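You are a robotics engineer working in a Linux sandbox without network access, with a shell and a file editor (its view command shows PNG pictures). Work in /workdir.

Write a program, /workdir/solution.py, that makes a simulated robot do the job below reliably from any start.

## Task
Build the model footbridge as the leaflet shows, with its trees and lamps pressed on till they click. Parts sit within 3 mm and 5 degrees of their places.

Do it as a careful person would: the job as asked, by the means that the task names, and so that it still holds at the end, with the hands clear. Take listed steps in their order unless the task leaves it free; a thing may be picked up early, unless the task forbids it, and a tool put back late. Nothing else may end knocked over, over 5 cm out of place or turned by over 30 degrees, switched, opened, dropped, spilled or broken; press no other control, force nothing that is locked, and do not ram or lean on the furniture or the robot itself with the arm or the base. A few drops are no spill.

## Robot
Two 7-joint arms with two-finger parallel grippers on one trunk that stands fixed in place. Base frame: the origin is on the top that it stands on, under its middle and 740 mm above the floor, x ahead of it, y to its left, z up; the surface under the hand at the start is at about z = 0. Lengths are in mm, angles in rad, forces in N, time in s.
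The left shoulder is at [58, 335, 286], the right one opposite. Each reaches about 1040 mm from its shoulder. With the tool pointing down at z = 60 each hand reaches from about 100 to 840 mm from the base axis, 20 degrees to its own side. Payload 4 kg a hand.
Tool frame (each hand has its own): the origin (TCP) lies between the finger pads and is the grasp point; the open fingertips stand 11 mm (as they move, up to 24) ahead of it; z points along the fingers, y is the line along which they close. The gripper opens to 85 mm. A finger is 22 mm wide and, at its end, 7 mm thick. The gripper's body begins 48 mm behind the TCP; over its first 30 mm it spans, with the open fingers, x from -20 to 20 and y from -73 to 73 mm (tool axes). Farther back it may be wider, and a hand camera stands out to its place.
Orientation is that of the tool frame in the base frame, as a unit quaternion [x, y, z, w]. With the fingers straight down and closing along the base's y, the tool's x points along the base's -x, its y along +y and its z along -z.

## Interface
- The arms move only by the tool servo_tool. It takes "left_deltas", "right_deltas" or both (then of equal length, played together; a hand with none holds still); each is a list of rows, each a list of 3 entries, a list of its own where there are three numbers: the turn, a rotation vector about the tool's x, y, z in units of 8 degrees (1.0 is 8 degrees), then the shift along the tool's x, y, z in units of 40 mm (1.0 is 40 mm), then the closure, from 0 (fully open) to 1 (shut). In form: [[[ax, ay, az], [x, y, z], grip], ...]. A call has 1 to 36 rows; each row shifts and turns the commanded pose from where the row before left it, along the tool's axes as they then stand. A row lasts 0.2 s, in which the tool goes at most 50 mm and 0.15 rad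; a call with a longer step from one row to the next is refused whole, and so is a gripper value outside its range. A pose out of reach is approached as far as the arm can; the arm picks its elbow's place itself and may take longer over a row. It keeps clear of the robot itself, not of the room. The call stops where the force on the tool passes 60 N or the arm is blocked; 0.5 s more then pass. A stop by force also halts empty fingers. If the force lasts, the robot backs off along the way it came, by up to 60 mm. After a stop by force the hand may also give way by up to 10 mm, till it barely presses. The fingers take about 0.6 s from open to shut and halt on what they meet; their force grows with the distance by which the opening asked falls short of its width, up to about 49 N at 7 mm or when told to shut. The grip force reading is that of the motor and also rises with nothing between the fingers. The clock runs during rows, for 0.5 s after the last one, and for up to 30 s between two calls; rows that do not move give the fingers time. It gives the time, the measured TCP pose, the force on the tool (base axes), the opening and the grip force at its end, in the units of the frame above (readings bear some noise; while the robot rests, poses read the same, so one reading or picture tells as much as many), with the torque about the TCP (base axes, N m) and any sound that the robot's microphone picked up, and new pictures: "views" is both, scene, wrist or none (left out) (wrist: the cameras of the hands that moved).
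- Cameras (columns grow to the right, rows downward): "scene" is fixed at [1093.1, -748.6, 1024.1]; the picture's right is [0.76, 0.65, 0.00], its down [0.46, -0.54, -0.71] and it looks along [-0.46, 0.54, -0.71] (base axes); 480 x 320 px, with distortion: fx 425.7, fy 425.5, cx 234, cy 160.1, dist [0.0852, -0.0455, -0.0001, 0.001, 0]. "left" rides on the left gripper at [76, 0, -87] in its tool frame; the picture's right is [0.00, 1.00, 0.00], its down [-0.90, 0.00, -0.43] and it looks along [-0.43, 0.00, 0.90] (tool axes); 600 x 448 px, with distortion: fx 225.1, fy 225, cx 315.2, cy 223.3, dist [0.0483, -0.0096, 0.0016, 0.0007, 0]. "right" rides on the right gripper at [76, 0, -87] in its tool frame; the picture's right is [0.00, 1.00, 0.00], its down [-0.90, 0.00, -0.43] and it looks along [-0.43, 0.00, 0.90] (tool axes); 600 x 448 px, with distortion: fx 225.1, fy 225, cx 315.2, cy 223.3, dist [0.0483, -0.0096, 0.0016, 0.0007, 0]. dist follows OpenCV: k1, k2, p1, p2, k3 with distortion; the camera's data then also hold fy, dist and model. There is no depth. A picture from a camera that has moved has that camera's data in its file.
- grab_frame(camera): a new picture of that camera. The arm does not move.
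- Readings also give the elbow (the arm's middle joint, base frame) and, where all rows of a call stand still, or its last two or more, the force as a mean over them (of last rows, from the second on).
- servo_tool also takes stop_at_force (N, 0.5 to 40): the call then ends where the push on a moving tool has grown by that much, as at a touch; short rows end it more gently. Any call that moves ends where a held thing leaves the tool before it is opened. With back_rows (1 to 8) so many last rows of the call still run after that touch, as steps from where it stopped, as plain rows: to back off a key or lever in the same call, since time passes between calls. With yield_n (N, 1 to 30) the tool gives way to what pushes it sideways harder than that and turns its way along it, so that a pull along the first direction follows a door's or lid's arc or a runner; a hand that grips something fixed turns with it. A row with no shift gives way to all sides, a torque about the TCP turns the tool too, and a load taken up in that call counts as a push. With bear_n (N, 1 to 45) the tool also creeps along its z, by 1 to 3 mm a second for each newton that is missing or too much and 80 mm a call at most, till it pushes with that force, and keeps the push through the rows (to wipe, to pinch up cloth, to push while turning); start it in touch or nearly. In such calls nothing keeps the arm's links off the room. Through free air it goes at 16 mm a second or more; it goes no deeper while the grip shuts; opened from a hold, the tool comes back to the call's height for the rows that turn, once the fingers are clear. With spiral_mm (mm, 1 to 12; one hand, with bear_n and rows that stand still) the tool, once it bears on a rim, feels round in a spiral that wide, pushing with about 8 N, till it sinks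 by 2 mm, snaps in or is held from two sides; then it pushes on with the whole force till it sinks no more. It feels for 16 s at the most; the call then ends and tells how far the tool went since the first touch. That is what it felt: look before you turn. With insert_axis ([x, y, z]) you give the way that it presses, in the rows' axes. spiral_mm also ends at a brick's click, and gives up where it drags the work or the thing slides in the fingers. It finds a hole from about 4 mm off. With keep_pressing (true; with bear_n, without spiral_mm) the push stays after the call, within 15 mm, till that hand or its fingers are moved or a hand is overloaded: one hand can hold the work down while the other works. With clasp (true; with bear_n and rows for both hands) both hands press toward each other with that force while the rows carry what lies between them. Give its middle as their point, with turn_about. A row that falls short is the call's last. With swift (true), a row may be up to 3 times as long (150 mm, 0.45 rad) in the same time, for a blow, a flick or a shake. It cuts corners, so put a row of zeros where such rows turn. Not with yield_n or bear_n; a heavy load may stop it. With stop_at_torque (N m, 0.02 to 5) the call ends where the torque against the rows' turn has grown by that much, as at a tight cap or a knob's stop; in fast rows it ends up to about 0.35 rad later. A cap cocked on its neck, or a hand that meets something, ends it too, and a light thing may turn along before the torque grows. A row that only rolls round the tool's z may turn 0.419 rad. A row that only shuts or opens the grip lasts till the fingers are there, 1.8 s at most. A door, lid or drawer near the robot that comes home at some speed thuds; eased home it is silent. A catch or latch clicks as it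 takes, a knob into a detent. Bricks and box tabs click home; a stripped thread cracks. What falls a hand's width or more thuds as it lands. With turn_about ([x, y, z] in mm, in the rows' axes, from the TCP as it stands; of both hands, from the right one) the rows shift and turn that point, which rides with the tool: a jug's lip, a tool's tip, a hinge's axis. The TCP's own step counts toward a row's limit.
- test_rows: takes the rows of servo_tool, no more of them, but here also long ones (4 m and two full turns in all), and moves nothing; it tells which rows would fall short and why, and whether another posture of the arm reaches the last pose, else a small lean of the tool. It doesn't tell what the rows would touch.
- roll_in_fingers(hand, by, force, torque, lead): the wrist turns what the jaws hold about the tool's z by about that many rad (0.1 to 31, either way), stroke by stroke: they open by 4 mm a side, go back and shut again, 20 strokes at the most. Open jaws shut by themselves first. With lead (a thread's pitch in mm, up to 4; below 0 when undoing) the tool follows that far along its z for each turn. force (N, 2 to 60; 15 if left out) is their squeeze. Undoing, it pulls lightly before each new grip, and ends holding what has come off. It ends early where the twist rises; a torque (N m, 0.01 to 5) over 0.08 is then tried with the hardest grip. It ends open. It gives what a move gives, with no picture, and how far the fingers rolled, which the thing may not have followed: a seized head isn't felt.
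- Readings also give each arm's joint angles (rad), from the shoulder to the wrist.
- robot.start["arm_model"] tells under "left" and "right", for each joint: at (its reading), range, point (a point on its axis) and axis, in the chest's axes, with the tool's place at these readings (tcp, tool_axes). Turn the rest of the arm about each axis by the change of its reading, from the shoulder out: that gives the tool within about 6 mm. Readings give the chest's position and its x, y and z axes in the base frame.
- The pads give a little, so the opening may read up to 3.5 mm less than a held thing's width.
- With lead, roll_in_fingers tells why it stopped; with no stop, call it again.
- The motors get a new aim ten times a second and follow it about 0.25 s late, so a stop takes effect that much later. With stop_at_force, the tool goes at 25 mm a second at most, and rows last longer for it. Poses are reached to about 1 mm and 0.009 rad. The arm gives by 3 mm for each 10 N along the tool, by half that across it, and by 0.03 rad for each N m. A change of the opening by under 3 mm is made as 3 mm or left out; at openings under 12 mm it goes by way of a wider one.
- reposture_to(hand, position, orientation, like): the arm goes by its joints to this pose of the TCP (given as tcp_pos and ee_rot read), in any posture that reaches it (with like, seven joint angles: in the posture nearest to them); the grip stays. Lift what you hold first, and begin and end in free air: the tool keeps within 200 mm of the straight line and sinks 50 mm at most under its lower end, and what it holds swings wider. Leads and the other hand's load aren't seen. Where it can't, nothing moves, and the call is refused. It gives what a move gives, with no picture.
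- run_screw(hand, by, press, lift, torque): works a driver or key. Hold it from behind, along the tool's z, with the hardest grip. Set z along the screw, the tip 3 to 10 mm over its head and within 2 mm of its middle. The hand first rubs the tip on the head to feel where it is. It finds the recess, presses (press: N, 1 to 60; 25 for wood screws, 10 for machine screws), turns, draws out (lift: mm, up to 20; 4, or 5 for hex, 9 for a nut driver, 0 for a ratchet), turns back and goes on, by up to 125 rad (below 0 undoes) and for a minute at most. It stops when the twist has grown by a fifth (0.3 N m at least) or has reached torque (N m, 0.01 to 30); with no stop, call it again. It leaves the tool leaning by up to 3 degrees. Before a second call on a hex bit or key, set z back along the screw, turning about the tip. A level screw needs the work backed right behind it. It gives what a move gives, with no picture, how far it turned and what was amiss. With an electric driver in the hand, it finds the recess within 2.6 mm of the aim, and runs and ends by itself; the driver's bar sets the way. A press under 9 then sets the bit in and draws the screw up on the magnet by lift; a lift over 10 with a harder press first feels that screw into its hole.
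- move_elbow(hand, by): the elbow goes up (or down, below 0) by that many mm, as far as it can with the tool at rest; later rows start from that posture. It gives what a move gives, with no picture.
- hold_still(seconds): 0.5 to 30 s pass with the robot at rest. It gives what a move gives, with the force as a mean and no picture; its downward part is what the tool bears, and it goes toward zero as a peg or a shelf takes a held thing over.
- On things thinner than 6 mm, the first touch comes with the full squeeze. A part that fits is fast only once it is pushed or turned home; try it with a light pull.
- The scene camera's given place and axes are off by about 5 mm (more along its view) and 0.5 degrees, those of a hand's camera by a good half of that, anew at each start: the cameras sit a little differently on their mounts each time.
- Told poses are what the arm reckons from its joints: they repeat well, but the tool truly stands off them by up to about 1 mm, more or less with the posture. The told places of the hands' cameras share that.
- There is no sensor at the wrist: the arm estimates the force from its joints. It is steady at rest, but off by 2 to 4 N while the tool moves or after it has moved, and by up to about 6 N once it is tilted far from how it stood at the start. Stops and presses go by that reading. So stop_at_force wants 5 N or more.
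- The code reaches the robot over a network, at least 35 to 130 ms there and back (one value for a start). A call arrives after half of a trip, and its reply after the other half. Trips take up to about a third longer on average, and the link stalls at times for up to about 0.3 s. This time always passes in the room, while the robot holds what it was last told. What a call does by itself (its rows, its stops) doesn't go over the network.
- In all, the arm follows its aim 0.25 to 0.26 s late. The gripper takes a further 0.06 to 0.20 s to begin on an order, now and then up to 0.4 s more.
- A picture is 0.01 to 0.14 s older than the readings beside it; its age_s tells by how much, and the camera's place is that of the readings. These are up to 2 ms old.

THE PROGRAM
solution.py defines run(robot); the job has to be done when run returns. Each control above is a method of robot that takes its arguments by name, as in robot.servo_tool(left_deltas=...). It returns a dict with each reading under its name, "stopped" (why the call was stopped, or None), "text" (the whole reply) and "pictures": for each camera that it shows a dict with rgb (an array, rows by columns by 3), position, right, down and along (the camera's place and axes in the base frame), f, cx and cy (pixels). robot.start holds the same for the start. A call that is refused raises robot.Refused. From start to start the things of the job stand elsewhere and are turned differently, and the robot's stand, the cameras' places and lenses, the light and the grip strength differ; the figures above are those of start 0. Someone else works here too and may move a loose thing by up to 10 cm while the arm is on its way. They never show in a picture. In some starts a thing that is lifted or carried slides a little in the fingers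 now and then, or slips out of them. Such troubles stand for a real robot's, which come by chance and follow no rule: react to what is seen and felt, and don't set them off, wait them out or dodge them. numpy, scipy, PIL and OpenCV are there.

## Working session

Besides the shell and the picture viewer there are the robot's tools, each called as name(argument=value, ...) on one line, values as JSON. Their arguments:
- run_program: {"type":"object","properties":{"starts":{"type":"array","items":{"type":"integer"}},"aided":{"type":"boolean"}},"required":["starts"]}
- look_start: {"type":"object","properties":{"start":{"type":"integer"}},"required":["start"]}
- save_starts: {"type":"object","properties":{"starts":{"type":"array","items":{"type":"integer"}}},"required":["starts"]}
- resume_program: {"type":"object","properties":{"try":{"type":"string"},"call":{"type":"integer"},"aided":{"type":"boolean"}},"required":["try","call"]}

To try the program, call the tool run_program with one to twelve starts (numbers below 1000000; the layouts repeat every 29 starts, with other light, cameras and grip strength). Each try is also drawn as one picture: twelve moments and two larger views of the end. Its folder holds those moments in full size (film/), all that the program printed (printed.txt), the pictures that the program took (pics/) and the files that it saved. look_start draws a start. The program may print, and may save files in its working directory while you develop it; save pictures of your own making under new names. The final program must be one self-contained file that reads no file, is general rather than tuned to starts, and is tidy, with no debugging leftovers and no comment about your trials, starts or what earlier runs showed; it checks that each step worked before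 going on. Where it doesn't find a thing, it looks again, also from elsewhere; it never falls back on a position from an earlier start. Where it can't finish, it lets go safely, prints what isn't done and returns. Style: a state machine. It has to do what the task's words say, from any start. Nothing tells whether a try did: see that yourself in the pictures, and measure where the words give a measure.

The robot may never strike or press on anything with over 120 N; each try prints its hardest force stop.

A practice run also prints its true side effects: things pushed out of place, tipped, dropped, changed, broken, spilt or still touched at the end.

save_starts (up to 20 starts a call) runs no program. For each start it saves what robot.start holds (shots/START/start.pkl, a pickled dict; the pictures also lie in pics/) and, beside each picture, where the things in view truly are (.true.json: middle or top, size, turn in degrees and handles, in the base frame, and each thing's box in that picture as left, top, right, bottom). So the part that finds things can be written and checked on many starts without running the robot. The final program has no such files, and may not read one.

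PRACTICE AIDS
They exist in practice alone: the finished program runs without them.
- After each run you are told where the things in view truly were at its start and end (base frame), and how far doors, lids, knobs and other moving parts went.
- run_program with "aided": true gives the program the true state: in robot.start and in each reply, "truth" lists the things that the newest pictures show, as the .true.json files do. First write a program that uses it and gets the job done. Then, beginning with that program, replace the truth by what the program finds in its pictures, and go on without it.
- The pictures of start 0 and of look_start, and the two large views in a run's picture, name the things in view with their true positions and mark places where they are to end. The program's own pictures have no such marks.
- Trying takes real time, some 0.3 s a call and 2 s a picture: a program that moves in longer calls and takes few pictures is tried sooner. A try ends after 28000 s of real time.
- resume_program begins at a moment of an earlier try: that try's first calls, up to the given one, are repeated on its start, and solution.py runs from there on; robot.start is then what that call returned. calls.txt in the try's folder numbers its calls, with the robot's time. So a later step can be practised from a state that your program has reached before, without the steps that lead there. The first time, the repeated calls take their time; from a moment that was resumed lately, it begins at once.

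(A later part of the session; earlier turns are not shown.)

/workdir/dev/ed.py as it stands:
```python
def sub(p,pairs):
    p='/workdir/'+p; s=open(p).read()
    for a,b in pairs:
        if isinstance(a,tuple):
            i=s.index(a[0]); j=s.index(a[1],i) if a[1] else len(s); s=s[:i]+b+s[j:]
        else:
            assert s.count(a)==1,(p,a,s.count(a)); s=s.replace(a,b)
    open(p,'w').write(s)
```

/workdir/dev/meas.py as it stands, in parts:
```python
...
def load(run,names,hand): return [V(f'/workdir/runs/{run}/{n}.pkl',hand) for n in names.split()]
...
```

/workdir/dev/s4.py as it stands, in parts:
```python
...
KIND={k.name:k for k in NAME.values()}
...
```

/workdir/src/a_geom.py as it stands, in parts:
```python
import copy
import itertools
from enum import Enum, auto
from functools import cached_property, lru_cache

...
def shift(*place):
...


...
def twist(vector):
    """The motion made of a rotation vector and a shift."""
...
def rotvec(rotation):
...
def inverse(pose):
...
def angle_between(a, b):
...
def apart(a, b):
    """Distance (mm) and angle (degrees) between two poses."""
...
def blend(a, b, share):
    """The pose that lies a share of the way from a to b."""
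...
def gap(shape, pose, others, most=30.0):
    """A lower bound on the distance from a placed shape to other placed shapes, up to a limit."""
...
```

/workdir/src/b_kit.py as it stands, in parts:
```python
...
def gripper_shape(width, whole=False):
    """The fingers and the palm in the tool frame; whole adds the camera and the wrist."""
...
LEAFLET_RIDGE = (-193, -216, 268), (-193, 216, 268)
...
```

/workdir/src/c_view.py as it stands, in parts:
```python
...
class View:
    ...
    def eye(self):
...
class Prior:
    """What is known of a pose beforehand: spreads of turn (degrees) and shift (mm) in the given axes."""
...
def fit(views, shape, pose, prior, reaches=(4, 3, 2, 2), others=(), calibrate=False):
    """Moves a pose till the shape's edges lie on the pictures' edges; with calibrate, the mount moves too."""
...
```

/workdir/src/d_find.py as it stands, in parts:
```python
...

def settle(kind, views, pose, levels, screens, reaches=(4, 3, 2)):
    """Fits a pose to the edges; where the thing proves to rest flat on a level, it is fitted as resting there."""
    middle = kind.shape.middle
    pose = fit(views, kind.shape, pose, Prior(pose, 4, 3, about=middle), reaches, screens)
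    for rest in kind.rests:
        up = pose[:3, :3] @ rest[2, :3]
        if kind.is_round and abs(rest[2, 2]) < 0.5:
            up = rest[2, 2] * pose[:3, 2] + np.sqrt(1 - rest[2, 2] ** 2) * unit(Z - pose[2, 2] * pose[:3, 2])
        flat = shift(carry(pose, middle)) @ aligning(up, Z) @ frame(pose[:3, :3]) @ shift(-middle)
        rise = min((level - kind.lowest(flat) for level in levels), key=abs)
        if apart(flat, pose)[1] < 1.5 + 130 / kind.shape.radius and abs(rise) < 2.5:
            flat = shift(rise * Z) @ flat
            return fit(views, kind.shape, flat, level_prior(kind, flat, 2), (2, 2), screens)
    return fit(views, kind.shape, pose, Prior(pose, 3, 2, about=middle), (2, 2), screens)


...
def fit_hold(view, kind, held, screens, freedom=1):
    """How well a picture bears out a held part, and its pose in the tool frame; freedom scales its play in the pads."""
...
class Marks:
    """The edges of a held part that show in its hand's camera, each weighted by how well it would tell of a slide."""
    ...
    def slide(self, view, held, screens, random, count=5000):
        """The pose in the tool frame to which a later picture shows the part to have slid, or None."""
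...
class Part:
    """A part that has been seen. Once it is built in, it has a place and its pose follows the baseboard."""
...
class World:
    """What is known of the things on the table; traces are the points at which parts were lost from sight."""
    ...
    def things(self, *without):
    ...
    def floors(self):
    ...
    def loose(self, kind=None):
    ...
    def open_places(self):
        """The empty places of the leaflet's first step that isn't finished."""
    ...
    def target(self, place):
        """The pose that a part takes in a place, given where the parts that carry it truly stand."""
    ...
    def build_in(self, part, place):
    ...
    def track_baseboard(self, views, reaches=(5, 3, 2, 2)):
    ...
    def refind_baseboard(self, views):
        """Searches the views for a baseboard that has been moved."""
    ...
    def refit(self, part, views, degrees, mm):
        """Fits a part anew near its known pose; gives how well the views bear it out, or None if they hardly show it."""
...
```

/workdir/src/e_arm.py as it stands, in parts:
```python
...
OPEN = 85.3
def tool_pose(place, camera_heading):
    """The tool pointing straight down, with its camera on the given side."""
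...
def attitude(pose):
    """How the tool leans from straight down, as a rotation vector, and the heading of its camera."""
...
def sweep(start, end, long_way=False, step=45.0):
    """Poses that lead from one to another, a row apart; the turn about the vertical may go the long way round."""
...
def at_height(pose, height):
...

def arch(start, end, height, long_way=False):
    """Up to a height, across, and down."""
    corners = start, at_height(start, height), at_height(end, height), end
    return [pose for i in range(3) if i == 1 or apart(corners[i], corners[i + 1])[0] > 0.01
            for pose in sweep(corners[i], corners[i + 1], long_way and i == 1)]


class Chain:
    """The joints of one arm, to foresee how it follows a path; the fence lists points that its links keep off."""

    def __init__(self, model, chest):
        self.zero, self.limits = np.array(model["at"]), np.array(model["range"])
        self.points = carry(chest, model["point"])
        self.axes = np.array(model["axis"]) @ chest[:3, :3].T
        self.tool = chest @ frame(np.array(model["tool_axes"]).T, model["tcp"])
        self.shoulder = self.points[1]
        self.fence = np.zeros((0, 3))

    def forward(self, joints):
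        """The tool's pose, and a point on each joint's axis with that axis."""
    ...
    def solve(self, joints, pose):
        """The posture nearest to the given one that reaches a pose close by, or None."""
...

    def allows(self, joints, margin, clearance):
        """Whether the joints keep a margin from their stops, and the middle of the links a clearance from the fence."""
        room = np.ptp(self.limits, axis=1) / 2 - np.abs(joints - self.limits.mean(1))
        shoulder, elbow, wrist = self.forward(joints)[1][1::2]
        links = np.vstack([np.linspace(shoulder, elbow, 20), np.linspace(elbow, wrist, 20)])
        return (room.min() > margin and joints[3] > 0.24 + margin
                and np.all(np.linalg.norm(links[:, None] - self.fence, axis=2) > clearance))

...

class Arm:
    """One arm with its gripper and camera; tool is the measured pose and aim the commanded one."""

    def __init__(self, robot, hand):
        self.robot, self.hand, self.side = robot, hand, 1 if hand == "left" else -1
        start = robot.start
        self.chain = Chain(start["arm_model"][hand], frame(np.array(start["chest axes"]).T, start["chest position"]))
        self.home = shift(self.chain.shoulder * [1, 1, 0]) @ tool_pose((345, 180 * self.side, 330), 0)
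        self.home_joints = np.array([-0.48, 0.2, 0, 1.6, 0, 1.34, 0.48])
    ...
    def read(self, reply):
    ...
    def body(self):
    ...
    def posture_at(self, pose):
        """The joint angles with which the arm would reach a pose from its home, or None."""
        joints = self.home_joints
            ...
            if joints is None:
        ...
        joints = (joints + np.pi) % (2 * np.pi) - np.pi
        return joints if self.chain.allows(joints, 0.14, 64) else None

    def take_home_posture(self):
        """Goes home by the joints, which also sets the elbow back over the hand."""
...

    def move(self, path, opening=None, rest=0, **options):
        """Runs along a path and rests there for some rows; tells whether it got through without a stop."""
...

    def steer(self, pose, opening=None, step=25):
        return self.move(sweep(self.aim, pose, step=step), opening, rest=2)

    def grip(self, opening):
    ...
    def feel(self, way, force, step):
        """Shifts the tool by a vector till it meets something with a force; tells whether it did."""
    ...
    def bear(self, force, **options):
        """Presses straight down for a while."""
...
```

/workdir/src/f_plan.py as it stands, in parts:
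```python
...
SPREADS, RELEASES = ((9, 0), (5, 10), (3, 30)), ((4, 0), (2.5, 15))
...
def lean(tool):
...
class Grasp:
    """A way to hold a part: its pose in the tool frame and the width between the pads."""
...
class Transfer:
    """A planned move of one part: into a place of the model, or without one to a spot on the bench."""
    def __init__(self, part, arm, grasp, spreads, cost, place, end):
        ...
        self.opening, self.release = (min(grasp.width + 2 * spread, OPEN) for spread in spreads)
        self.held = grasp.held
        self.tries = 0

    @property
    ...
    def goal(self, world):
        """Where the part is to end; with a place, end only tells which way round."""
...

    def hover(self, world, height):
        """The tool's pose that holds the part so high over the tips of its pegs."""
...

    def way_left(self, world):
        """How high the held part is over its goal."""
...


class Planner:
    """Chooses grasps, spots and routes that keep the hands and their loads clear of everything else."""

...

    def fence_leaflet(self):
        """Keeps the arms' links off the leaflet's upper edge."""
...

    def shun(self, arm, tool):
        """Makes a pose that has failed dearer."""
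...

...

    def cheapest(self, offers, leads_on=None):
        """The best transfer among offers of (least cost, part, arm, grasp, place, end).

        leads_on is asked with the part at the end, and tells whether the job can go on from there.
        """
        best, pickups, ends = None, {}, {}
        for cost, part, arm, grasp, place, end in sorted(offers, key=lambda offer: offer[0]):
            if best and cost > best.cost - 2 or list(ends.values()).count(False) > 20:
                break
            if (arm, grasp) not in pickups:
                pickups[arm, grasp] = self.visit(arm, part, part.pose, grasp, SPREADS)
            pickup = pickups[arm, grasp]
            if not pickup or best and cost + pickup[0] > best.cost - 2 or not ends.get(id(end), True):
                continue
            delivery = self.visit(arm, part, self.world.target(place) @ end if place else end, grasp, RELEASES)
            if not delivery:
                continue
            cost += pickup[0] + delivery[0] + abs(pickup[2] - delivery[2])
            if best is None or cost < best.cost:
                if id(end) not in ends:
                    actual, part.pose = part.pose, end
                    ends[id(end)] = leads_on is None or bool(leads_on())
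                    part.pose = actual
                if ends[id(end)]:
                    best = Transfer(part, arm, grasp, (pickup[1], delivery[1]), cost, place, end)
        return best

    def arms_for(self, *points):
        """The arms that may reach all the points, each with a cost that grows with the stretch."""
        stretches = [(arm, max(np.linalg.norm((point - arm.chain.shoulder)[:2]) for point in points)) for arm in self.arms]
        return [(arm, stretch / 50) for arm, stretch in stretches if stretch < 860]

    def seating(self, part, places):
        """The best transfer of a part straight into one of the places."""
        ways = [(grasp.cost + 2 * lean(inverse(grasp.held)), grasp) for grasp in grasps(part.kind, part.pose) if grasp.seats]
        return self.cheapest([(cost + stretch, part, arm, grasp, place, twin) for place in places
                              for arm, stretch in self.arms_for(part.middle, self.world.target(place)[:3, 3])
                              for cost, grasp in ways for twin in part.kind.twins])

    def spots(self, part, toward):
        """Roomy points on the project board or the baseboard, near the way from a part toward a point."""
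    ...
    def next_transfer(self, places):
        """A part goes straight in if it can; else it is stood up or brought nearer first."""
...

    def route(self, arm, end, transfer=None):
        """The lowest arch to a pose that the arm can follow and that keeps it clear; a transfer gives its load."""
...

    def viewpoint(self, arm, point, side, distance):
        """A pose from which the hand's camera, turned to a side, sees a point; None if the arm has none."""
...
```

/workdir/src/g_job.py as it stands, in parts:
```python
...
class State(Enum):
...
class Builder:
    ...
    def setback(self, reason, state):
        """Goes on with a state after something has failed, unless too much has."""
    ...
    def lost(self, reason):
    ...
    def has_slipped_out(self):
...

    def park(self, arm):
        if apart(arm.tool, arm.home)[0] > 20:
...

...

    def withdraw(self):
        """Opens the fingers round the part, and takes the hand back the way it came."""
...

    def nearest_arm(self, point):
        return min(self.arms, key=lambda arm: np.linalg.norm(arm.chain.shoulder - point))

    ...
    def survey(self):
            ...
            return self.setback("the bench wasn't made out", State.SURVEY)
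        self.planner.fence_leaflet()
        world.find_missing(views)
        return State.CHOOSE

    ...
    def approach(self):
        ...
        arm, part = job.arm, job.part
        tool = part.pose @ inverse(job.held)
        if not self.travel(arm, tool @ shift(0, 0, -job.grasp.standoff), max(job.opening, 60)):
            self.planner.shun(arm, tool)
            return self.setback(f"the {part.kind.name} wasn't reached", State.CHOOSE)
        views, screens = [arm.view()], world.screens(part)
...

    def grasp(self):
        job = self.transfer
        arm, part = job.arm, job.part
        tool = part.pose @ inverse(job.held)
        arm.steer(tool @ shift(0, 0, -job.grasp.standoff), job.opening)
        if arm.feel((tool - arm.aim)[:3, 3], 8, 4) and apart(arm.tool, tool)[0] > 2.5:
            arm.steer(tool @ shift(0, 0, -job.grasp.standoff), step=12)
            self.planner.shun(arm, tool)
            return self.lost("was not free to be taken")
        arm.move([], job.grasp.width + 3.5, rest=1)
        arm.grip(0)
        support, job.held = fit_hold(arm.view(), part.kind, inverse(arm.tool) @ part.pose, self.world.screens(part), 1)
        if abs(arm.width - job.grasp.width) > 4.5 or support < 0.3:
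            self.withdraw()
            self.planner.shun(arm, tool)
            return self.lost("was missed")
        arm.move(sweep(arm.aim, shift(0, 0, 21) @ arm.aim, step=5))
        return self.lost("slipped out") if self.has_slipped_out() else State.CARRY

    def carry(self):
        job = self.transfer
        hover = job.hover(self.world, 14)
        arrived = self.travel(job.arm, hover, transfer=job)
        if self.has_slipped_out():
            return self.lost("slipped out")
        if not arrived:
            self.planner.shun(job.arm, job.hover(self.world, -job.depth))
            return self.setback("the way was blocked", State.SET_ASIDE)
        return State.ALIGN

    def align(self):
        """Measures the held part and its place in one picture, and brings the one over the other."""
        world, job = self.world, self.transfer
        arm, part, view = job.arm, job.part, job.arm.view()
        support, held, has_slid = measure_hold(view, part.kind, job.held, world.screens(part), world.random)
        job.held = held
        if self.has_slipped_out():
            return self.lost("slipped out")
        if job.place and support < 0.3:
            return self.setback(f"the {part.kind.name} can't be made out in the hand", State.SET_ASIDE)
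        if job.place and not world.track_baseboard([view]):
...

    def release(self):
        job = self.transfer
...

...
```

```bash
cd /workdir && python3 - <<'E'
exec(open('/workdir/dev/ed.py').read())
sub('src/a_geom.py',[("import copy\nimport itertools\n","import copy\nimport heapq\nimport itertools\n")])
sub('src/e_arm.py',[
(("def arch(start","class Chain"),
'''def rows(path, opening):
    """The rows of servo_tool that lead from a path's first pose along the others."""
    steps = [inverse(a) @ b for a, b in zip(path, path[1:])]
    return [[(rotvec(step) / np.radians(8)).tolist(), (step[:3, 3] / 40).tolist(), 1 - opening / OPEN] for step in steps]


'''),
('''the fence lists points that its links keep off."""''','''the fence lists balls that its links keep off."""'''),
("        self.fence = np.zeros((0, 3))\n","        self.fence = np.zeros((0, 4))\n"),
(("    def allows(self","class Arm:"),
'''    def links(self, joints):
        """Points along the upper arm and the forearm."""
        shoulder, elbow, wrist = self.forward(joints)[1][1::2]
        return np.vstack([np.linspace(shoulder, elbow, 20), np.linspace(elbow, wrist, 20)])

    def room(self, joints):
        """How far the joints are from their stops, and the middle of the links from the fence."""
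        margins = np.ptp(self.limits, axis=1) / 2 - np.abs(joints - self.limits.mean(1))
        clearances = np.linalg.norm(self.links(joints)[:, None] - self.fence[:, :3], axis=2) - self.fence[:, 3]
        return np.array([min(margins.min(), joints[3] - 0.24), clearances.min(initial=np.inf)])

    def follows(self, joints, path):
        """Whether the arm gets along a path by the least joint motion, with no joint running out."""
        least = np.minimum((0.04, 52), self.room(joints) - (0.02, 2))
        for pose in path:
            joints = self.solve(joints, pose)
            if joints is None or np.any(self.room(joints) < least):
                return False
        return True


'''),
("        return joints if self.chain.allows(joints, 0.14, 64) else None\n","        return joints if np.all(self.chain.room(joints) > (0.14, 64)) else None\n"),
(("    def move(self, path","    def steer("),
'''    def can_run(self, path):
        """Whether the robot itself expects to reach every pose of a path."""
        poses = path[::-(len(path) // 36 + 1)][::-1]
        try:
            reply = self.robot.test_rows(**{self.hand + "_deltas": rows([self.aim, *poses], self.opening)})
        except self.robot.Refused:
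            return False
        return "fall short" not in reply["text"]

    def move(self, path, opening=None, rest=0, **options):
        """Runs along a path and rests there for some rows; tells whether it got through without a stop."""
        if opening is not None:
            self.opening = float(np.clip(opening, 0, OPEN))
        path = [self.aim, *path]
        path += path[-1:] * rest
        for first in range(0, len(path) - 1, 36):
            stretch = path[first:first + 37]
            self.read(self.robot.servo_tool(**{self.hand + "_deltas": rows(stretch, self.opening)}, **options))
            distance, angle = apart(self.tool, stretch[-1])
            if self.stopped or distance > 10 or angle > 3:
                return False
            if distance < 1.5 and angle < 1:
                self.aim = blend(stretch[-1], self.tool, 0.3)
        return True

'''),
])
sub('src/f_plan.py',[
("        self.held = grasp.held\n        self.tries = 0\n","        self.held, self.marks, self.tries = grasp.held, None, 0\n"),
('''    def hover(self, world, height):''','''    def before(self):
        """The tool's pose from which the open hand moves in on the part."""
        return self.part.pose @ inverse(self.held) @ shift(0, 0, -self.grasp.standoff)

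    def hover(self, world, height=14):'''),
(("    def way_left(self","class Planner"),
'''    def offset(self, world):
        """How far the held part is beside its goal, and how high over it."""
        middle = self.part.kind.shape.middle
        x, y, z = carry(self.arm.tool @ self.held, middle) - carry(self.goal(world), middle)
        return np.hypot(x, y), z


'''),
(("    def fence_leaflet(self","    def shun("),
'''    def fence_in(self):
        """Keeps each arm's links off the leaflet's upper edge, the robot's post and the other arm at its home."""
        for arm, other in itertools.permutations(self.arms):
            lines = ((carry(self.world.leaflet, np.linspace(*LEAFLET_RIDGE, 24)), 0), (np.outer(range(0, 900, 30), Z), 20),
                     (other.chain.links(other.home_joints), 55))
            arm.chain.fence = np.array([[*point, radius] for points, radius in lines for point in points])

'''),
(("    def cheapest(self","    def arms_for("),
'''    def cheapest(self, offers, leads_on=None):
        """The best transfer among offers of (least cost, part, arm, grasp, place, end), or None.

        leads_on is asked with the part at the end, and tells whether the job can go on from there.
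        """
        queue = sorted((offer[0], number, []) for number, offer in enumerate(offers))
        pickups, dead_ends, blocked = {}, set(), []
        while queue and len(dead_ends) < 20:
            cost, number, visits = heapq.heappop(queue)
            part, arm, grasp, place, end = offers[number][1:]
            if id(end) in dead_ends or blocked.count(arm) > 3:
                continue
            if len(visits) < 2:
                if (arm, grasp) not in pickups:
                    pickups[arm, grasp] = self.visit(arm, part, part.pose, grasp, SPREADS)
                visit = pickups[arm, grasp]
                if visits:
                    visit = self.visit(arm, part, self.world.target(place) @ end if place else end, grasp, RELEASES)
                if visit:
                    wrist_turn = sum(abs(visit[2] - other[2]) for other in visits)
                    heapq.heappush(queue, (cost + visit[0] + wrist_turn - 1, number, visits + [visit]))
                continue
            transfer = Transfer(part, arm, grasp, [visit[1] for visit in visits], cost, place, end)
            actual, part.pose = part.pose, end
            goes_on = leads_on is None or leads_on()
            part.pose = actual
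            if not goes_on:
                dead_ends.add(id(end))
            elif self.connects(transfer):
                return transfer
            else:
                blocked.append(arm)
        return None

    def connects(self, transfer):
        """Whether there are routes from the arm's home to the part, and with the part to its goal."""
        arm, tool = transfer.arm, transfer.part.pose @ inverse(transfer.held)
        fetch = self.routes(arm, arm.home_joints, arm.home, transfer.before(), None, 25)
        bring = self.routes(arm, arm.posture_at(tool), tool, transfer.hover(self.world), transfer, 25)
        return any(fetch) and any(bring)

'''),
(("    def route(self","    def viewpoint("),
'''    def way_out(self, arm, pose):
        """Corners drawn by chance that lead from a pose: up, and on toward the arm's easy reach, more upright."""
        random, (tilt, side) = self.world.random, attitude(pose)
        easy = arm.home[:3, 3] * [1, random.uniform(0, 1), 1] + random.normal(0, 70, 3)
        place = [*(pose[:2, 3] + random.random() * (easy - pose[:3, 3])[:2]), random.uniform(200, 380)]
        return [pose, shift(0, 0, 20 + 200 * random.random() ** 3) @ pose,
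                twist([*(tilt * random.random() ** 2), *place]) @ tool_pose((0, 0, 0), side + random.normal(0, 20))]

    def routes(self, arm, joints, start, end, transfer, detours):
        """Paths that keep the hand and a transfer's part clear: the lowest arches, then some detours.

        With joints, only those that the arm can follow from that posture are given.
        """
        others = [(other.body[0], other.home) for other in self.arms if other is not arm]
        obstacles = self.world.obstacles(*([transfer.part] if transfer else [])) + others
        bodies = [(gripper_shape(85, True), np.eye(4))]
        if transfer:
            bodies = [(gripper_shape(transfer.grasp.width, True), np.eye(4)), (transfer.part.kind.shape, transfer.held)]
        hang = max(pose[2, 3] - carry(pose @ offset, shape.corners)[:, 2].min()
                   for pose in (start, end) for shape, offset in bodies)

        def through(corners, long_way):
            legs = [sweep(a, b, long_way and i == len(corners) // 2 - 1) for i, (a, b) in enumerate(zip(corners, corners[1:]))]
            aloft = (pose for leg in [corners[1:2]] + legs[1:-1] for pose in leg)
            if all(gap(shape, pose @ offset, obstacles, 16) > 15 for pose in aloft for shape, offset in bodies):
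                return sum(legs, [])
            return None

        arches = (next(filter(None, (through([start, at_height(start, height), at_height(end, height), end], long_way)
                                     for height in np.arange(hang + (75 if transfer else 125), 420, 15))), None)
                  for long_way in (False, True))
        others = (through(self.way_out(arm, start) + self.way_out(arm, end)[::-1], i % 3 == 2) for i in range(detours))
        return (path for path in itertools.chain(arches, others) if path and (joints is None or arm.chain.follows(joints, path)))

'''),
])
sub('src/d_find.py',[
('''def settle(kind, views, pose, levels, screens, reaches=(4, 3, 2)):
    """Fits a pose to the edges; where the thing proves to rest flat on a level, it is fitted as resting there."""
    middle = kind.shape.middle
    pose = fit(views, kind.shape, pose, Prior(pose, 4, 3, about=middle), reaches, screens)
''','''def settle(kind, views, pose, levels, screens):
    """Fits a pose to the edges; where the thing proves to rest flat on a level, it is fitted as resting there."""
    middle, spreads = kind.shape.middle, np.array([3, 3, 3 if len(views) > 1 else 0.25])
    pose = fit(views, kind.shape, pose, Prior(pose, 4, spreads, about=middle), (4, 3, 2), screens)
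'''),
("    return fit(views, kind.shape, pose, Prior(pose, 3, 2, about=middle), (2, 2), screens)\n","    return fit(views, kind.shape, pose, Prior(pose, 3, 0.7 * spreads, about=middle), (2, 2), screens)\n"),
])
sub('src/g_job.py',[
(("    def park(self","    def withdraw("),
'''    def drive(self, arm, end, opening, transfer=None, any_posture=False):
        """Takes the first route to a pose that the robot expects to manage; tells whether the hand got there."""
        paths = self.planner.routes(arm, None if any_posture else arm.joints, arm.aim, end, transfer, 120)
        path = next(filter(arm.can_run, itertools.islice(paths, 30 if any_posture else 4)), None)
        return bool(path) and arm.move(path, opening, rest=3)

    def park(self, arm):
        """Brings an empty hand home; only high over everything is its arm set right by the joints."""
        if apart(arm.tool, arm.home)[0] > 20 and not self.drive(arm, arm.home, OPEN):
            self.drive(arm, arm.home, OPEN, any_posture=True) or self.drive(arm, at_height(arm.aim, 300), OPEN, any_posture=True)
        if arm.tool[2, 3] > 290 and np.abs(arm.joints - arm.home_joints).max() > 0.35:
            arm.take_home_posture()
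        return apart(arm.tool, arm.home)[0] <= 20

    def travel(self, arm, end, opening=None, transfer=None):
        """Brings a hand to a pose over everything that is in the way, with the other hand parked."""
        if not all(self.park(other) for other in self.arms if other is not arm):
            return False
        if self.drive(arm, end, opening, transfer):
            return True
        return transfer is None and self.park(arm) and self.drive(arm, end, opening)

'''),
("        self.planner.fence_leaflet()\n","        self.planner.fence_in()\n"),
('''        tool = part.pose @ inverse(job.held)
        if not self.travel(arm, tool @ shift(0, 0, -job.grasp.standoff), max(job.opening, 60)):
            self.planner.shun(arm, tool)
''','''        if not self.travel(arm, job.before(), max(job.opening, 60)):
            self.planner.shun(arm, part.pose @ inverse(job.held))
'''),
(("    def grasp(self","    def release("),
'''    def grasp(self):
        """Moves in on the part, grips it, looks how it sits, and lifts it."""
        job = self.transfer
        arm, part, screens = job.arm, job.part, self.world.screens(job.part)
        tool = part.pose @ inverse(job.held)
        arm.steer(job.before(), job.opening)
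        if arm.feel((tool - arm.aim)[:3, 3], 8, 4) and apart(arm.tool, tool)[0] > 2.5:
            arm.steer(job.before(), step=12)
            self.planner.shun(arm, tool)
            return self.lost("was not free to be taken")
        arm.move([], job.grasp.width + 3.5, rest=1)
        arm.grip(0)
        view = arm.view()
        support, job.held = fit_hold(view, part.kind, inverse(arm.tool) @ part.pose, screens)
        if abs(arm.width - job.grasp.width) > 4.5 or support < 0.3:
            self.withdraw()
            self.planner.shun(arm, tool)
            return self.lost("was missed")
        job.marks = Marks(view, part.kind, job.held, screens)
        arm.move(sweep(arm.aim, shift(0, 0, 21) @ arm.aim, step=5))
        return self.lost("slipped out") if self.has_slipped_out() else State.CARRY

    def carry(self):
        job = self.transfer
        arrived = self.travel(job.arm, job.hover(self.world), transfer=job)
        if self.has_slipped_out():
            return self.lost("slipped out")
        if not arrived:
            self.planner.shun(job.arm, job.hover(self.world, -job.depth))
            return self.setback("the way was blocked", State.SET_ASIDE)
        return State.ALIGN

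    def align(self):
        """Measures the held part and its place in one picture, and brings the one over the other."""
        world, job = self.world, self.transfer
        arm, part, view, screens = job.arm, job.part, job.arm.view(), world.screens(job.part)
        slid = job.marks.slide(view, job.held, screens, world.random)
        support, job.held = fit_hold(view, part.kind, job.held if slid is None else slid, screens)
        if self.has_slipped_out():
            return self.lost("slipped out")
        if job.place and support < 0.3:
            return self.setback(f"the {part.kind.name} can't be made out in the hand", State.SET_ASIDE)
        if job.place and not world.track_baseboard([view]):
            arm.steer(shift(0, 0, 90) @ arm.aim)
            part.pose = arm.tool @ job.held
            found = world.refind_baseboard([arm.view()])
            return self.setback("the baseboard has moved", State.CARRY if found else State.SET_ASIDE)
        for holder in dict(job.place.holds if job.place else ()):
            world.refit(holder.part, [view], (0.4, 0.02, 0.2), (0.1, 0.4, 0.05))
        if slid is not None:
            grasp = Grasp(part.kind, job.held, job.grasp.width, 0, True)
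            fits = not job.place or self.planner.visit(arm, part, job.goal(world), grasp, RELEASES)
            return self.setback(f"the {part.kind.name} slid in the fingers", State.CARRY if fits else State.SET_ASIDE)
        arm.steer(job.hover(world, 3))
        return State.SEAT

    def seat(self):
        """Lowers the part till it bears; on a rim it is lifted and tried again, then with a feel for the hole."""
        world, job = self.world, self.transfer
        arm, rim = job.arm, job.depth - 3.5
        arm.sounds = ""
        arm.feel(-(job.depth + 12) * Z, 7, 1.5)
        if self.has_slipped_out():
            return self.lost("slipped out")
        if not job.place:
            return State.RELEASE
        if job.offset(world)[1] > rim and job.tries > 0:
            arm.bear(10, spiral_mm=2 + job.tries)
        height = job.offset(world)[1]
        if job.place.needs_click and (height < 3.3 or arm.heard_click):
            return State.PRESS
        if not job.place.needs_click and height < rim:
            if height > 1.8:
                arm.feel(-(height + 8) * Z, 18, 1.0)
            if job.offset(world)[1] < 1.8 or job.tries > 0:
                return State.RELEASE
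        return self.try_again("stood on a rim")

    def press(self):
        """Presses a tree or a lamp on, harder each time, till it clicks or gives way in the fingers."""
        job = self.transfer
        arm, start = job.arm, job.arm.tool
        for force in (20, 30, 40, 45):
            if arm.heard_click or apart(arm.tool, start)[0] > 4:
                break
            if force < 45:
                arm.feel(-(4 + 0.45 * force) * Z, force, 1.0)
            else:
                arm.bear(force)
        job.place.has_clicked = arm.heard_click
        return State.RELEASE if job.place.has_clicked else self.try_again("didn't click")

'''),
('''    def nearest_arm(self''','''    def try_again(self, reason):
        """Lifts a part that didn't go home; after three tries it is gripped anew."""
        job = self.transfer
        job.tries += 1
        job.arm.steer(shift(0, 0, job.depth + 14 - job.offset(self.world)[1]) @ job.arm.aim, step=4)
        return self.setback(f"the {job.part.kind.name} {reason}", State.ALIGN if job.tries < 3 else State.SET_ASIDE)

    def nearest_arm(self'''),
])
E
cat > dev/p1.py <<'E'
exec(open('/workdir/dev/s4.py').read())
class FakeRobot:
    def __init__(s,n): s.start=pickle.load(open('/workdir/shots/%d/start.pkl'%n,'rb'))
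def go(pl,a,end,j=None):
    path=next(pl.routes(a,a.joints,a.tool,end,j,120),None)
    if path is None: return False
    for p in path: a.joints=a.chain.solve(a.joints,p)
    a.tool=a.aim=end; return True
def jump(a,end):
    for p in sweep(a.tool,end): 
        q=a.chain.solve(a.joints,p); a.joints=a.joints if q is None else q
    a.tool=a.aim=end
def home(pl,a):
    ok=apart(a.tool,a.home)[0]<20 or go(pl,a,a.home); a.tool=a.aim=a.home; a.joints=a.chain.solve(a.home_joints,a.home); return '' if ok else '<NOHOME>'
def simulate(s,w):
    arms=[Arm(FakeRobot(s),h) for h in('right','left')]
    for a in arms: a.tool=a.home; a.joints=a.chain.solve(a.home_joints,a.home)
    pl=Planner(w,arms); pl.fence_in(); line='%d:'%s; T0=time.process_time()
    for n in range(28):
        places=w.open_places()
        if not places: break
        t0=time.process_time(); j=pl.next_transfer(places); dt=time.process_time()-t0
        if not j: line+='  NO PLAN %s %s'%(places[0].kind.name,[(p.middle.round(),round(angle_between(p.pose[:3,2],Z))) for p in w.loose(places[0].kind)]); break
        tool=j.part.pose@inverse(j.held); end=j.goal(w)@inverse(j.held); a=j.arm; note=''.join(home(pl,o) for o in arms if o is not a)
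        if not go(pl,a,j.before()):
            note+='<viahome>'+home(pl,a)
            if not go(pl,a,j.before()): note+='<NOFETCH>'; a.joints=a.posture_at(tool); a.tool=tool
        jump(a,tool); jump(a,shift(0,0,21)@tool)
        if not go(pl,a,j.hover(w),j): note+='<NOCARRY>'; a.joints=a.posture_at(end); a.tool=end
        jump(a,end); jump(a,end@shift(0,0,-j.grasp.standoff))
        line+=' %s%s%s%.0f'%(j.part.kind.name[:3],'' if j.place else '*',j.arm.hand[0].upper(),j.cost)+('(%d/%d)'%(lean(tool),lean(end)) if max(lean(tool),lean(end))>3 else '')+('[%.0fs]'%dt if dt>8 else '')+note
        j.part.pose=j.goal(w)
        if j.place: w.build_in(j.part,j.place)
    print(line+''.join(home(pl,a) for a in arms),'cpu %.0f'%(time.process_time()-T0),flush=True)
if __name__=='__main__':
  for d in A2:
    s=int(d.split('start')[1]); w=World(); w.baseboard,w.board,w.leaflet,w.extent,parts=pickle.load(open(d+'/world.pkl','rb'))
    w.parts=[Part(KIND[n],p) for n,p in parts]; simulate(s,w)
E
(python3 dev/p1.py runs/005_* runs/006_start1 runs/006_start10 runs/006_start18 > /tmp/a.txt 2>&1 & python3 dev/p1.py runs/006_start2? runs/006_start8 > /tmp/b.txt 2>&1; wait); cat /tmp/a.txt /tmp/b.txt
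```

```text
(no output)
```

```bash
cd /workdir && cat dev/s4.py; head -3 dev/meas.py | cut -c1-100; grep -n "__name__" dev/*.py | head; ls runs/005_start0 | head -20 | tr '\n' ' '
```

```text
import sys; A2=sys.argv[1:]; sys.argv=sys.argv[:1]
exec(open('/workdir/dev/s1.py').read())
KIND={k.name:k for k in NAME.values()}
def world_of(d):
    vs,M=survey(d); w=World(); w.baseboard,w.board,w.leaflet,w.extent,parts=pickle.load(open(d+'/world.pkl','rb'))
    for h in('right','left'): w.calibrate([v for v in vs if v.hand==h])
    w.parts=[Part(KIND[n],p) for n,p in parts]
    return w,vs
import sys,pickle,glob,time
for f in sorted(glob.glob('/workdir/src/*.py')): exec(compile(open(f).read(),f,'exec'))
np.set_printoptions(precision=2, suppress=True, linewidth=160)
dev/c1.py:11:if __name__=='__main__':
dev/c2.py:1:__name__='x'
dev/c4.py:1:__name__='x'
dev/m1.py:40:if __name__=='__main__':
dev/m2.py:1:__name__='x'
dev/m3.py:1:__name__='x'
dev/m4.py:1:__name__='x'
dev/m5.py:1:__name__='x'
dev/p1.py:35:if __name__=='__main__':
dev/p3.py:21:if __name__=='x' and A2 and ',' in A2[0]:
calls.txt det.txt film film.png pics printed.txt solution.py survey.pkl world.pkl 
```

```bash
cd /workdir && sed -i "s/^if __name__=='__main__':/if A2:/" dev/p1.py && (python3 dev/p1.py runs/005_* runs/006_start1 runs/006_start10 runs/006_start18 > /tmp/a.txt 2>&1 & python3 dev/p1.py runs/006_start2? runs/006_start8 > /tmp/b.txt 2>&1; wait); cat /tmp/a.txt /tmp/b.txt
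```

```text
0: pieL21 pieL24 decR18 staL25(22/0) sta*R100[8s] sta*R164(29/59) staR22 truR7 truR9 croR34 croR34 croR37 tre*L74(30/59) treL7 tre*L118(39/59) treR10 lamL10 lamR46(14/14) cpu 37
11: pieR10 pie*L85(44/45) pieR10 decL16 sta*R27(2/14)[12s] staR21  NO PLAN stair [(array([ -1., 231.,  30.]), 21)] cpu 51
17: pieL11 pieR44(15/15) decL72(15/14) staL21 sta*L155(44/45) staR22 truR8 truR8 croR36 croR41  NO PLAN cross beam [(array([222.,  33.,  19.]), 90)] cpu 45
1: pieL8 pieL12 decR17 staL20 staL27 truR6 truR7 croR33 croR34 croR35 tre*L71(45/45) treL6 tre*L64 tre*R82(44/45) treR8 lamL9 lamR11 cpu 22
10: pieL8 pieL12 decR18 staL21 sta*L54(0/14) staR24 truR7 truR8 croR36 croR37 croR40 treL97(59/15) tre*L58 tre*R83(44/45) treR9 lamL10 lamR45(14/15) cpu 23
18: cro*R81[28s] pieL8 pieL11 decL21 sta*L59(3/15) staL20 sta*L103(9/0) sta*R167(29/59) staL28 truR8 truR9 croR33 croR36 croR40 tre*L69(45/45) treL7 tre*L105(45/45) treR10 lamL10 lamL45(14/15) cpu 77
20: pieL10 pieL12 decR18 sta*L127(44/45) staL20 sta*L110(15/15) sta*R132(29/59) staR23 truR7 truR8 croR35 croR36 croR71 tre*L78(44/45) treL7 tre*L84 tre*R85(44/45) treR9 lamL10 lamL46(14/15) cpu 46
22: pieL8 pieL13 decR18 staL57(2/15) sta*L55(2/14) staR21 truR7 truR8 croR33 croR35 croR36 tre*L86(45/45) treL7 tre*L59 tre*R84(44/45) treR9 lamL10 lamR45(14/15) cpu 25
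23: pieL8 pieL12 decR18 staL20 sta*L155(44/45) staR23 truR8 truR8 croR33 croR34 croR36 tre*L28(14/15) tre*L72(29/59) treL7 tre*L55 tre*R83(44/45) treR9 lamL10 lamR46(14/14) cpu 28
24: pieL10 pieL31 decR18 staL25 sta*L56(13/0) staR22 truR8 truR8 croR36 croR37 croR53(7/0) tre*L84(29/59) treL8 tre*L124(30/59) treR10 lamL10 lamR15 cpu 26
25: pieL9 pieL46(14/14) decL21 staL20 sta*L62(2/14) staR23 truR8 truR8 croR37 croR38 croR40 tre*L61 tre*L82(44/45) treR9 tre*L77(29/29) tre*L72(29/59) treL10 lamL11 lamL46(14/14) cpu 35
26: pieL9 pieL11 decR18 staL23(15/0) staL26(14/0) truR8 truR8 croR34 croR36 croR38 tre*L85(45/45) treL7 tre*L56(14/15) tre*R84(44/45) treR9 lamL10 lamL45(14/14) cpu 24
8: pieL9 pieL14 decR18 staL22 sta*L57(9/14) staR23 truR8 truR8 croR33 croR36 croR37 tre*L80(45/45) treL7 tre*L123(18/59) treR9 lamL10 lamR15 cpu 24
```

```bash
cd /workdir && cat dev/p3.py && cat > dev/top.py <<'E'
def top(w,extra=(),x0=-150,x1=800,y0=-600,y1=600,sc=0.75,name='/workdir/pics/a.png'):
    im=np.full((int((x1-x0)*sc),int((y1-y0)*sc),3),255,np.uint8)
    px=lambda P: np.int32(np.c_[(y1-P[:,1])*sc,(x1-P[:,0])*sc])
    for col,items in(((200,200,200),w.floors()[:2]),((0,0,200),w.things()),((200,0,0),extra)):
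        for s,T in items:
            for p in s.pieces: cv2.polylines(im,[cv2.convexHull(px(carry(T,p.corners)))],True,col,1,cv2.LINE_AA)
    return im
E
cat > /tmp/t.py <<'E'
import sys; sys.argv=sys.argv[:1]
exec(open('/workdir/dev/p1.py').read()); exec(open('/workdir/dev/top.py').read())
ims=[]
for d in('runs/005_start11','runs/005_start17'):
    w=World(); w.baseboard,w.board,w.leaflet,w.extent,parts=pickle.load(open(d+'/world.pkl','rb')); w.parts=[Part(KIND[n],p) for n,p in parts]; ims.append(top(w))
cv2.imwrite('pics/a.png',np.hstack(ims))
E
python3 /tmp/t.py
```

```text
exec(open('/workdir/dev/s4.py').read())
import collections
class FakeRobot:
    def __init__(s,n): s.start=pickle.load(open('/workdir/shots/%d/start.pkl'%n,'rb'))
def setup(s):
    d=glob.glob('/workdir/runs/00[56]_start%d'%s)[0]; w=World(); w.baseboard,w.board,w.leaflet,w.extent,parts=pickle.load(open(d+'/world.pkl','rb'))
    w.parts=[Part(KIND[n],p) for n,p in parts]; arms=[Arm(FakeRobot(s),h) for h in('right','left')]
    for a in arms: a.aim=a.tool=a.home; a.joints=a.chain.solve(a.home_joints,a.home)
    return w,arms,Planner(w,arms)
def why(pl,arm,part,pose,g,spreads):
    w=pl.world; tool=pose@inverse(g.held); j=arm.posture_at(tool)
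    if j is None: return 'ik'
    shut=gripper_shape(g.width,True)
    if gap(shut,tool,w.floors(),2)<1.2: return 'floor'
    for q in w.parts:
        if q is not part and gap(shut,tool,[(q.kind.shape,q.pose)],3)<2: return q.kind.name
    if gap(shut,tool,w.things(part),3)<2: return 'leaflet/robot'
    if not pl.hand_room(part,pose,g,spreads): return 'spread'
    if not pl.visit(arm,part,pose,g,spreads): return 'follow'
    return 'ok'
if __name__=='x' and A2 and ',' in A2[0]:
  for a in A2:
    s,x,y=map(int,a.split(',')); w,arms,pl=setup(s); part=min(w.parts,key=lambda q:np.linalg.norm(q.middle-[x,y,10]))
    for step in w.steps:
        if step[0].kind is part.kind: break
        for p,q in zip(step,w.loose(step[0].kind)): q.pose=w.target(p); w.build_in(q,p)
    part.pose=squared(part.kind,part.pose,Y); print(a,part.kind.name,'axis',part.pose[:3,2].round(2))
    for arm,_ in pl.arms_for(part.middle):
        C=collections.defaultdict(collections.Counter)
        for g in grasps(part.kind,part.pose):
            C[(g.width,round(heading((inverse(g.held)[:3,2]@np.array([-Z,X+Y,Z]).T))))][why(pl,arm,part,part.pose,g,SPREADS)]+=1
        print('  ',arm.hand,' '.join('%s:%s'%(k,'OK' if c['ok'] else '/'.join(c)) for k,c in sorted(C.items())))
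```

View /workdir/pics/a.png

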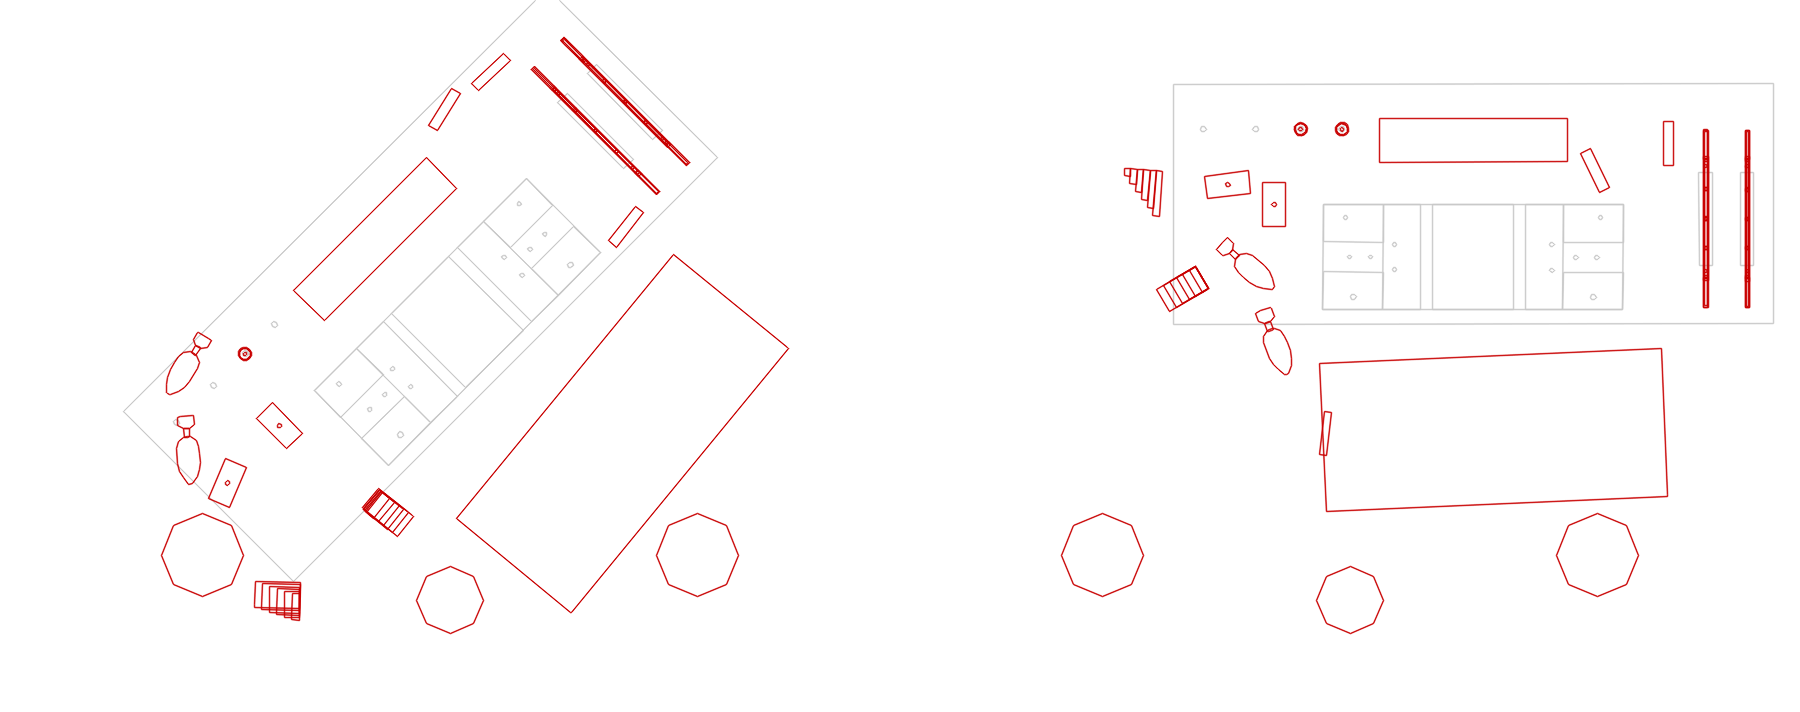

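```bash
cd /workdir && python3 - <<'E'
import json,glob
print(open(glob.glob('shots/11/pics/*scene*.true.json')[0]).read()[:700])
for s in sorted(int(p.split('/')[1]) for p in glob.glob('shots/*')):
    T={}
    for f in glob.glob('shots/%d/pics/*.true.json'%s):
        d=json.load(open(f)); d=d if isinstance(d,list) else d.get('things',d)
        for t in d: T[t['name']]=t
    g=lambda t: t.get('middle') or t.get('top')
    line=''
    for n,t in T.items():
        if 'baseboard' in n: line='%d base %s %s '%(s,[round(x) for x in g(t)[:2]],round(t.get('turn',t.get('turn_deg',0))))+line
        elif any(k in n for k in('stair','tree','beam','pier','lamp')):
            x,y,z=g(t)
            if x<330 or z<12 or x>690: line+=' %s(%d,%d,%d)'%(n.split()[0][:5],x,y,z)
    print(line,len(T))
E
```

```text
{"time_s": 0.0, "things": [{"name": "bridge baseboard", "centre": [371.0, -11.0, 25.0], "size": [400.0, 140.0, 26.0], "yaw": 135.0, "tilt": 0, "foot_top_z": [12.0, 38.0], "box": [137, 142, 236, 234]}, {"name": "bridge deck", "centre": [481.0, 99.0, 20.0], "size": [250.0, 58.0, 15.0], "yaw": 135.0, "tilt": 0, "foot_top_z": [12.0, 27.0], "box": [220, 163, 265, 224]}, {"name": "bridge pier", "centre": [233.0, 226.0, 36.0], "size": [30.0, 58.0, 48.0], "yaw": 135.0, "tilt": 0, "foot_top_z": [12.0, 60.0], "box": [232, 130, 251, 145]}, {"name": "bridge stair", "centre": [115.0, 79.0, 32.0], "size": [60.0, 34.0, 51.0], "yaw": 51.0, "tilt": 13, "foot_top_z": [0.0, 64.0], "box": [181, 122, 200, 142]},Traceback (most recent call last):
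  File "<stdin>", line 11, in <module>
TypeError: 'NoneType' object is not subscriptable
```

```bash
cd /workdir && python3 - <<'E'
import json,glob
for s in sorted(int(p.split('/')[1]) for p in glob.glob('shots/*')):
    T={}
    for f in glob.glob('shots/%d/pics/*.true.json'%s):
        for t in json.load(open(f))['things']: T[(t['name'],tuple(t.get('centre',t.get('top',[0,0,0]))))]=t
    line=''; cnt=0
    for (n,(x,y,z)),t in T.items():
        if 'baseboard' in n: line='%d base (%d,%d) %d '%(s,x,y,t['yaw'])+line
        elif any(k in n for k in('stair','tree','beam','pier','lamp','truss','deck')):
            cnt+=1
            if x<330 or x>690 or ('truss' in n and z<45) or ('lamp' in n and z<45) or ('pier' in n and z<30): line+=' %s(%d,%d,%d)'%(n.split()[-1][:5],x,y,z)
    print(line,'n',cnt)
E
```

```text
0 base (455,-70) 90  stair(311,221,17) n 14
1 base (405,-120) 90  n 14
2 base (455,-70) 90  n 14
3 base (455,-70) 90  n 14
4 base (412,-20) 90  n 14
5 base (446,-67) 89  n 14
6 base (455,-70) 90  n 14
7 base (455,-70) 90  n 14
8 base (455,-120) 90  n 14
9 base (461,-107) -84  n 14
10 base (455,-70) 90  n 14
11 base (371,-11) 135  pier(233,226,36) stair(115,79,32) pier(157,296,36) stair(1,230,30) beam(704,-55,17) tree(314,350,27) lamp(329,272,54) tree(201,348,27) n 14
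12 base (455,-70) 90  n 14
13 base (457,-68) 90  n 14
15 base (455,-70) 90  stair(313,292,17) n 14
16 base (455,-70) 90  n 14
17 base (459,-164) 90  n 14
18 base (455,-70) 90  stair(321,272,27) n 14
19 base (405,-70) 90  tree(291,250,18) n 14
20 base (455,-70) 90  stair(323,268,17) n 14
22 base (455,-70) 90  n 14
23 base (455,-70) 90  tree(324,272,15) n 14
24 base (476,-125) 96  stair(691,316,26) n 14
25 base (447,-153) -86  n 14
26 base (457,-65) 91  n 14
27 base (455,-70) 90  stair(315,331,17) n 14
28 base (450,-68) 89  n 14
43 base (448,-163) 89  n 14
```

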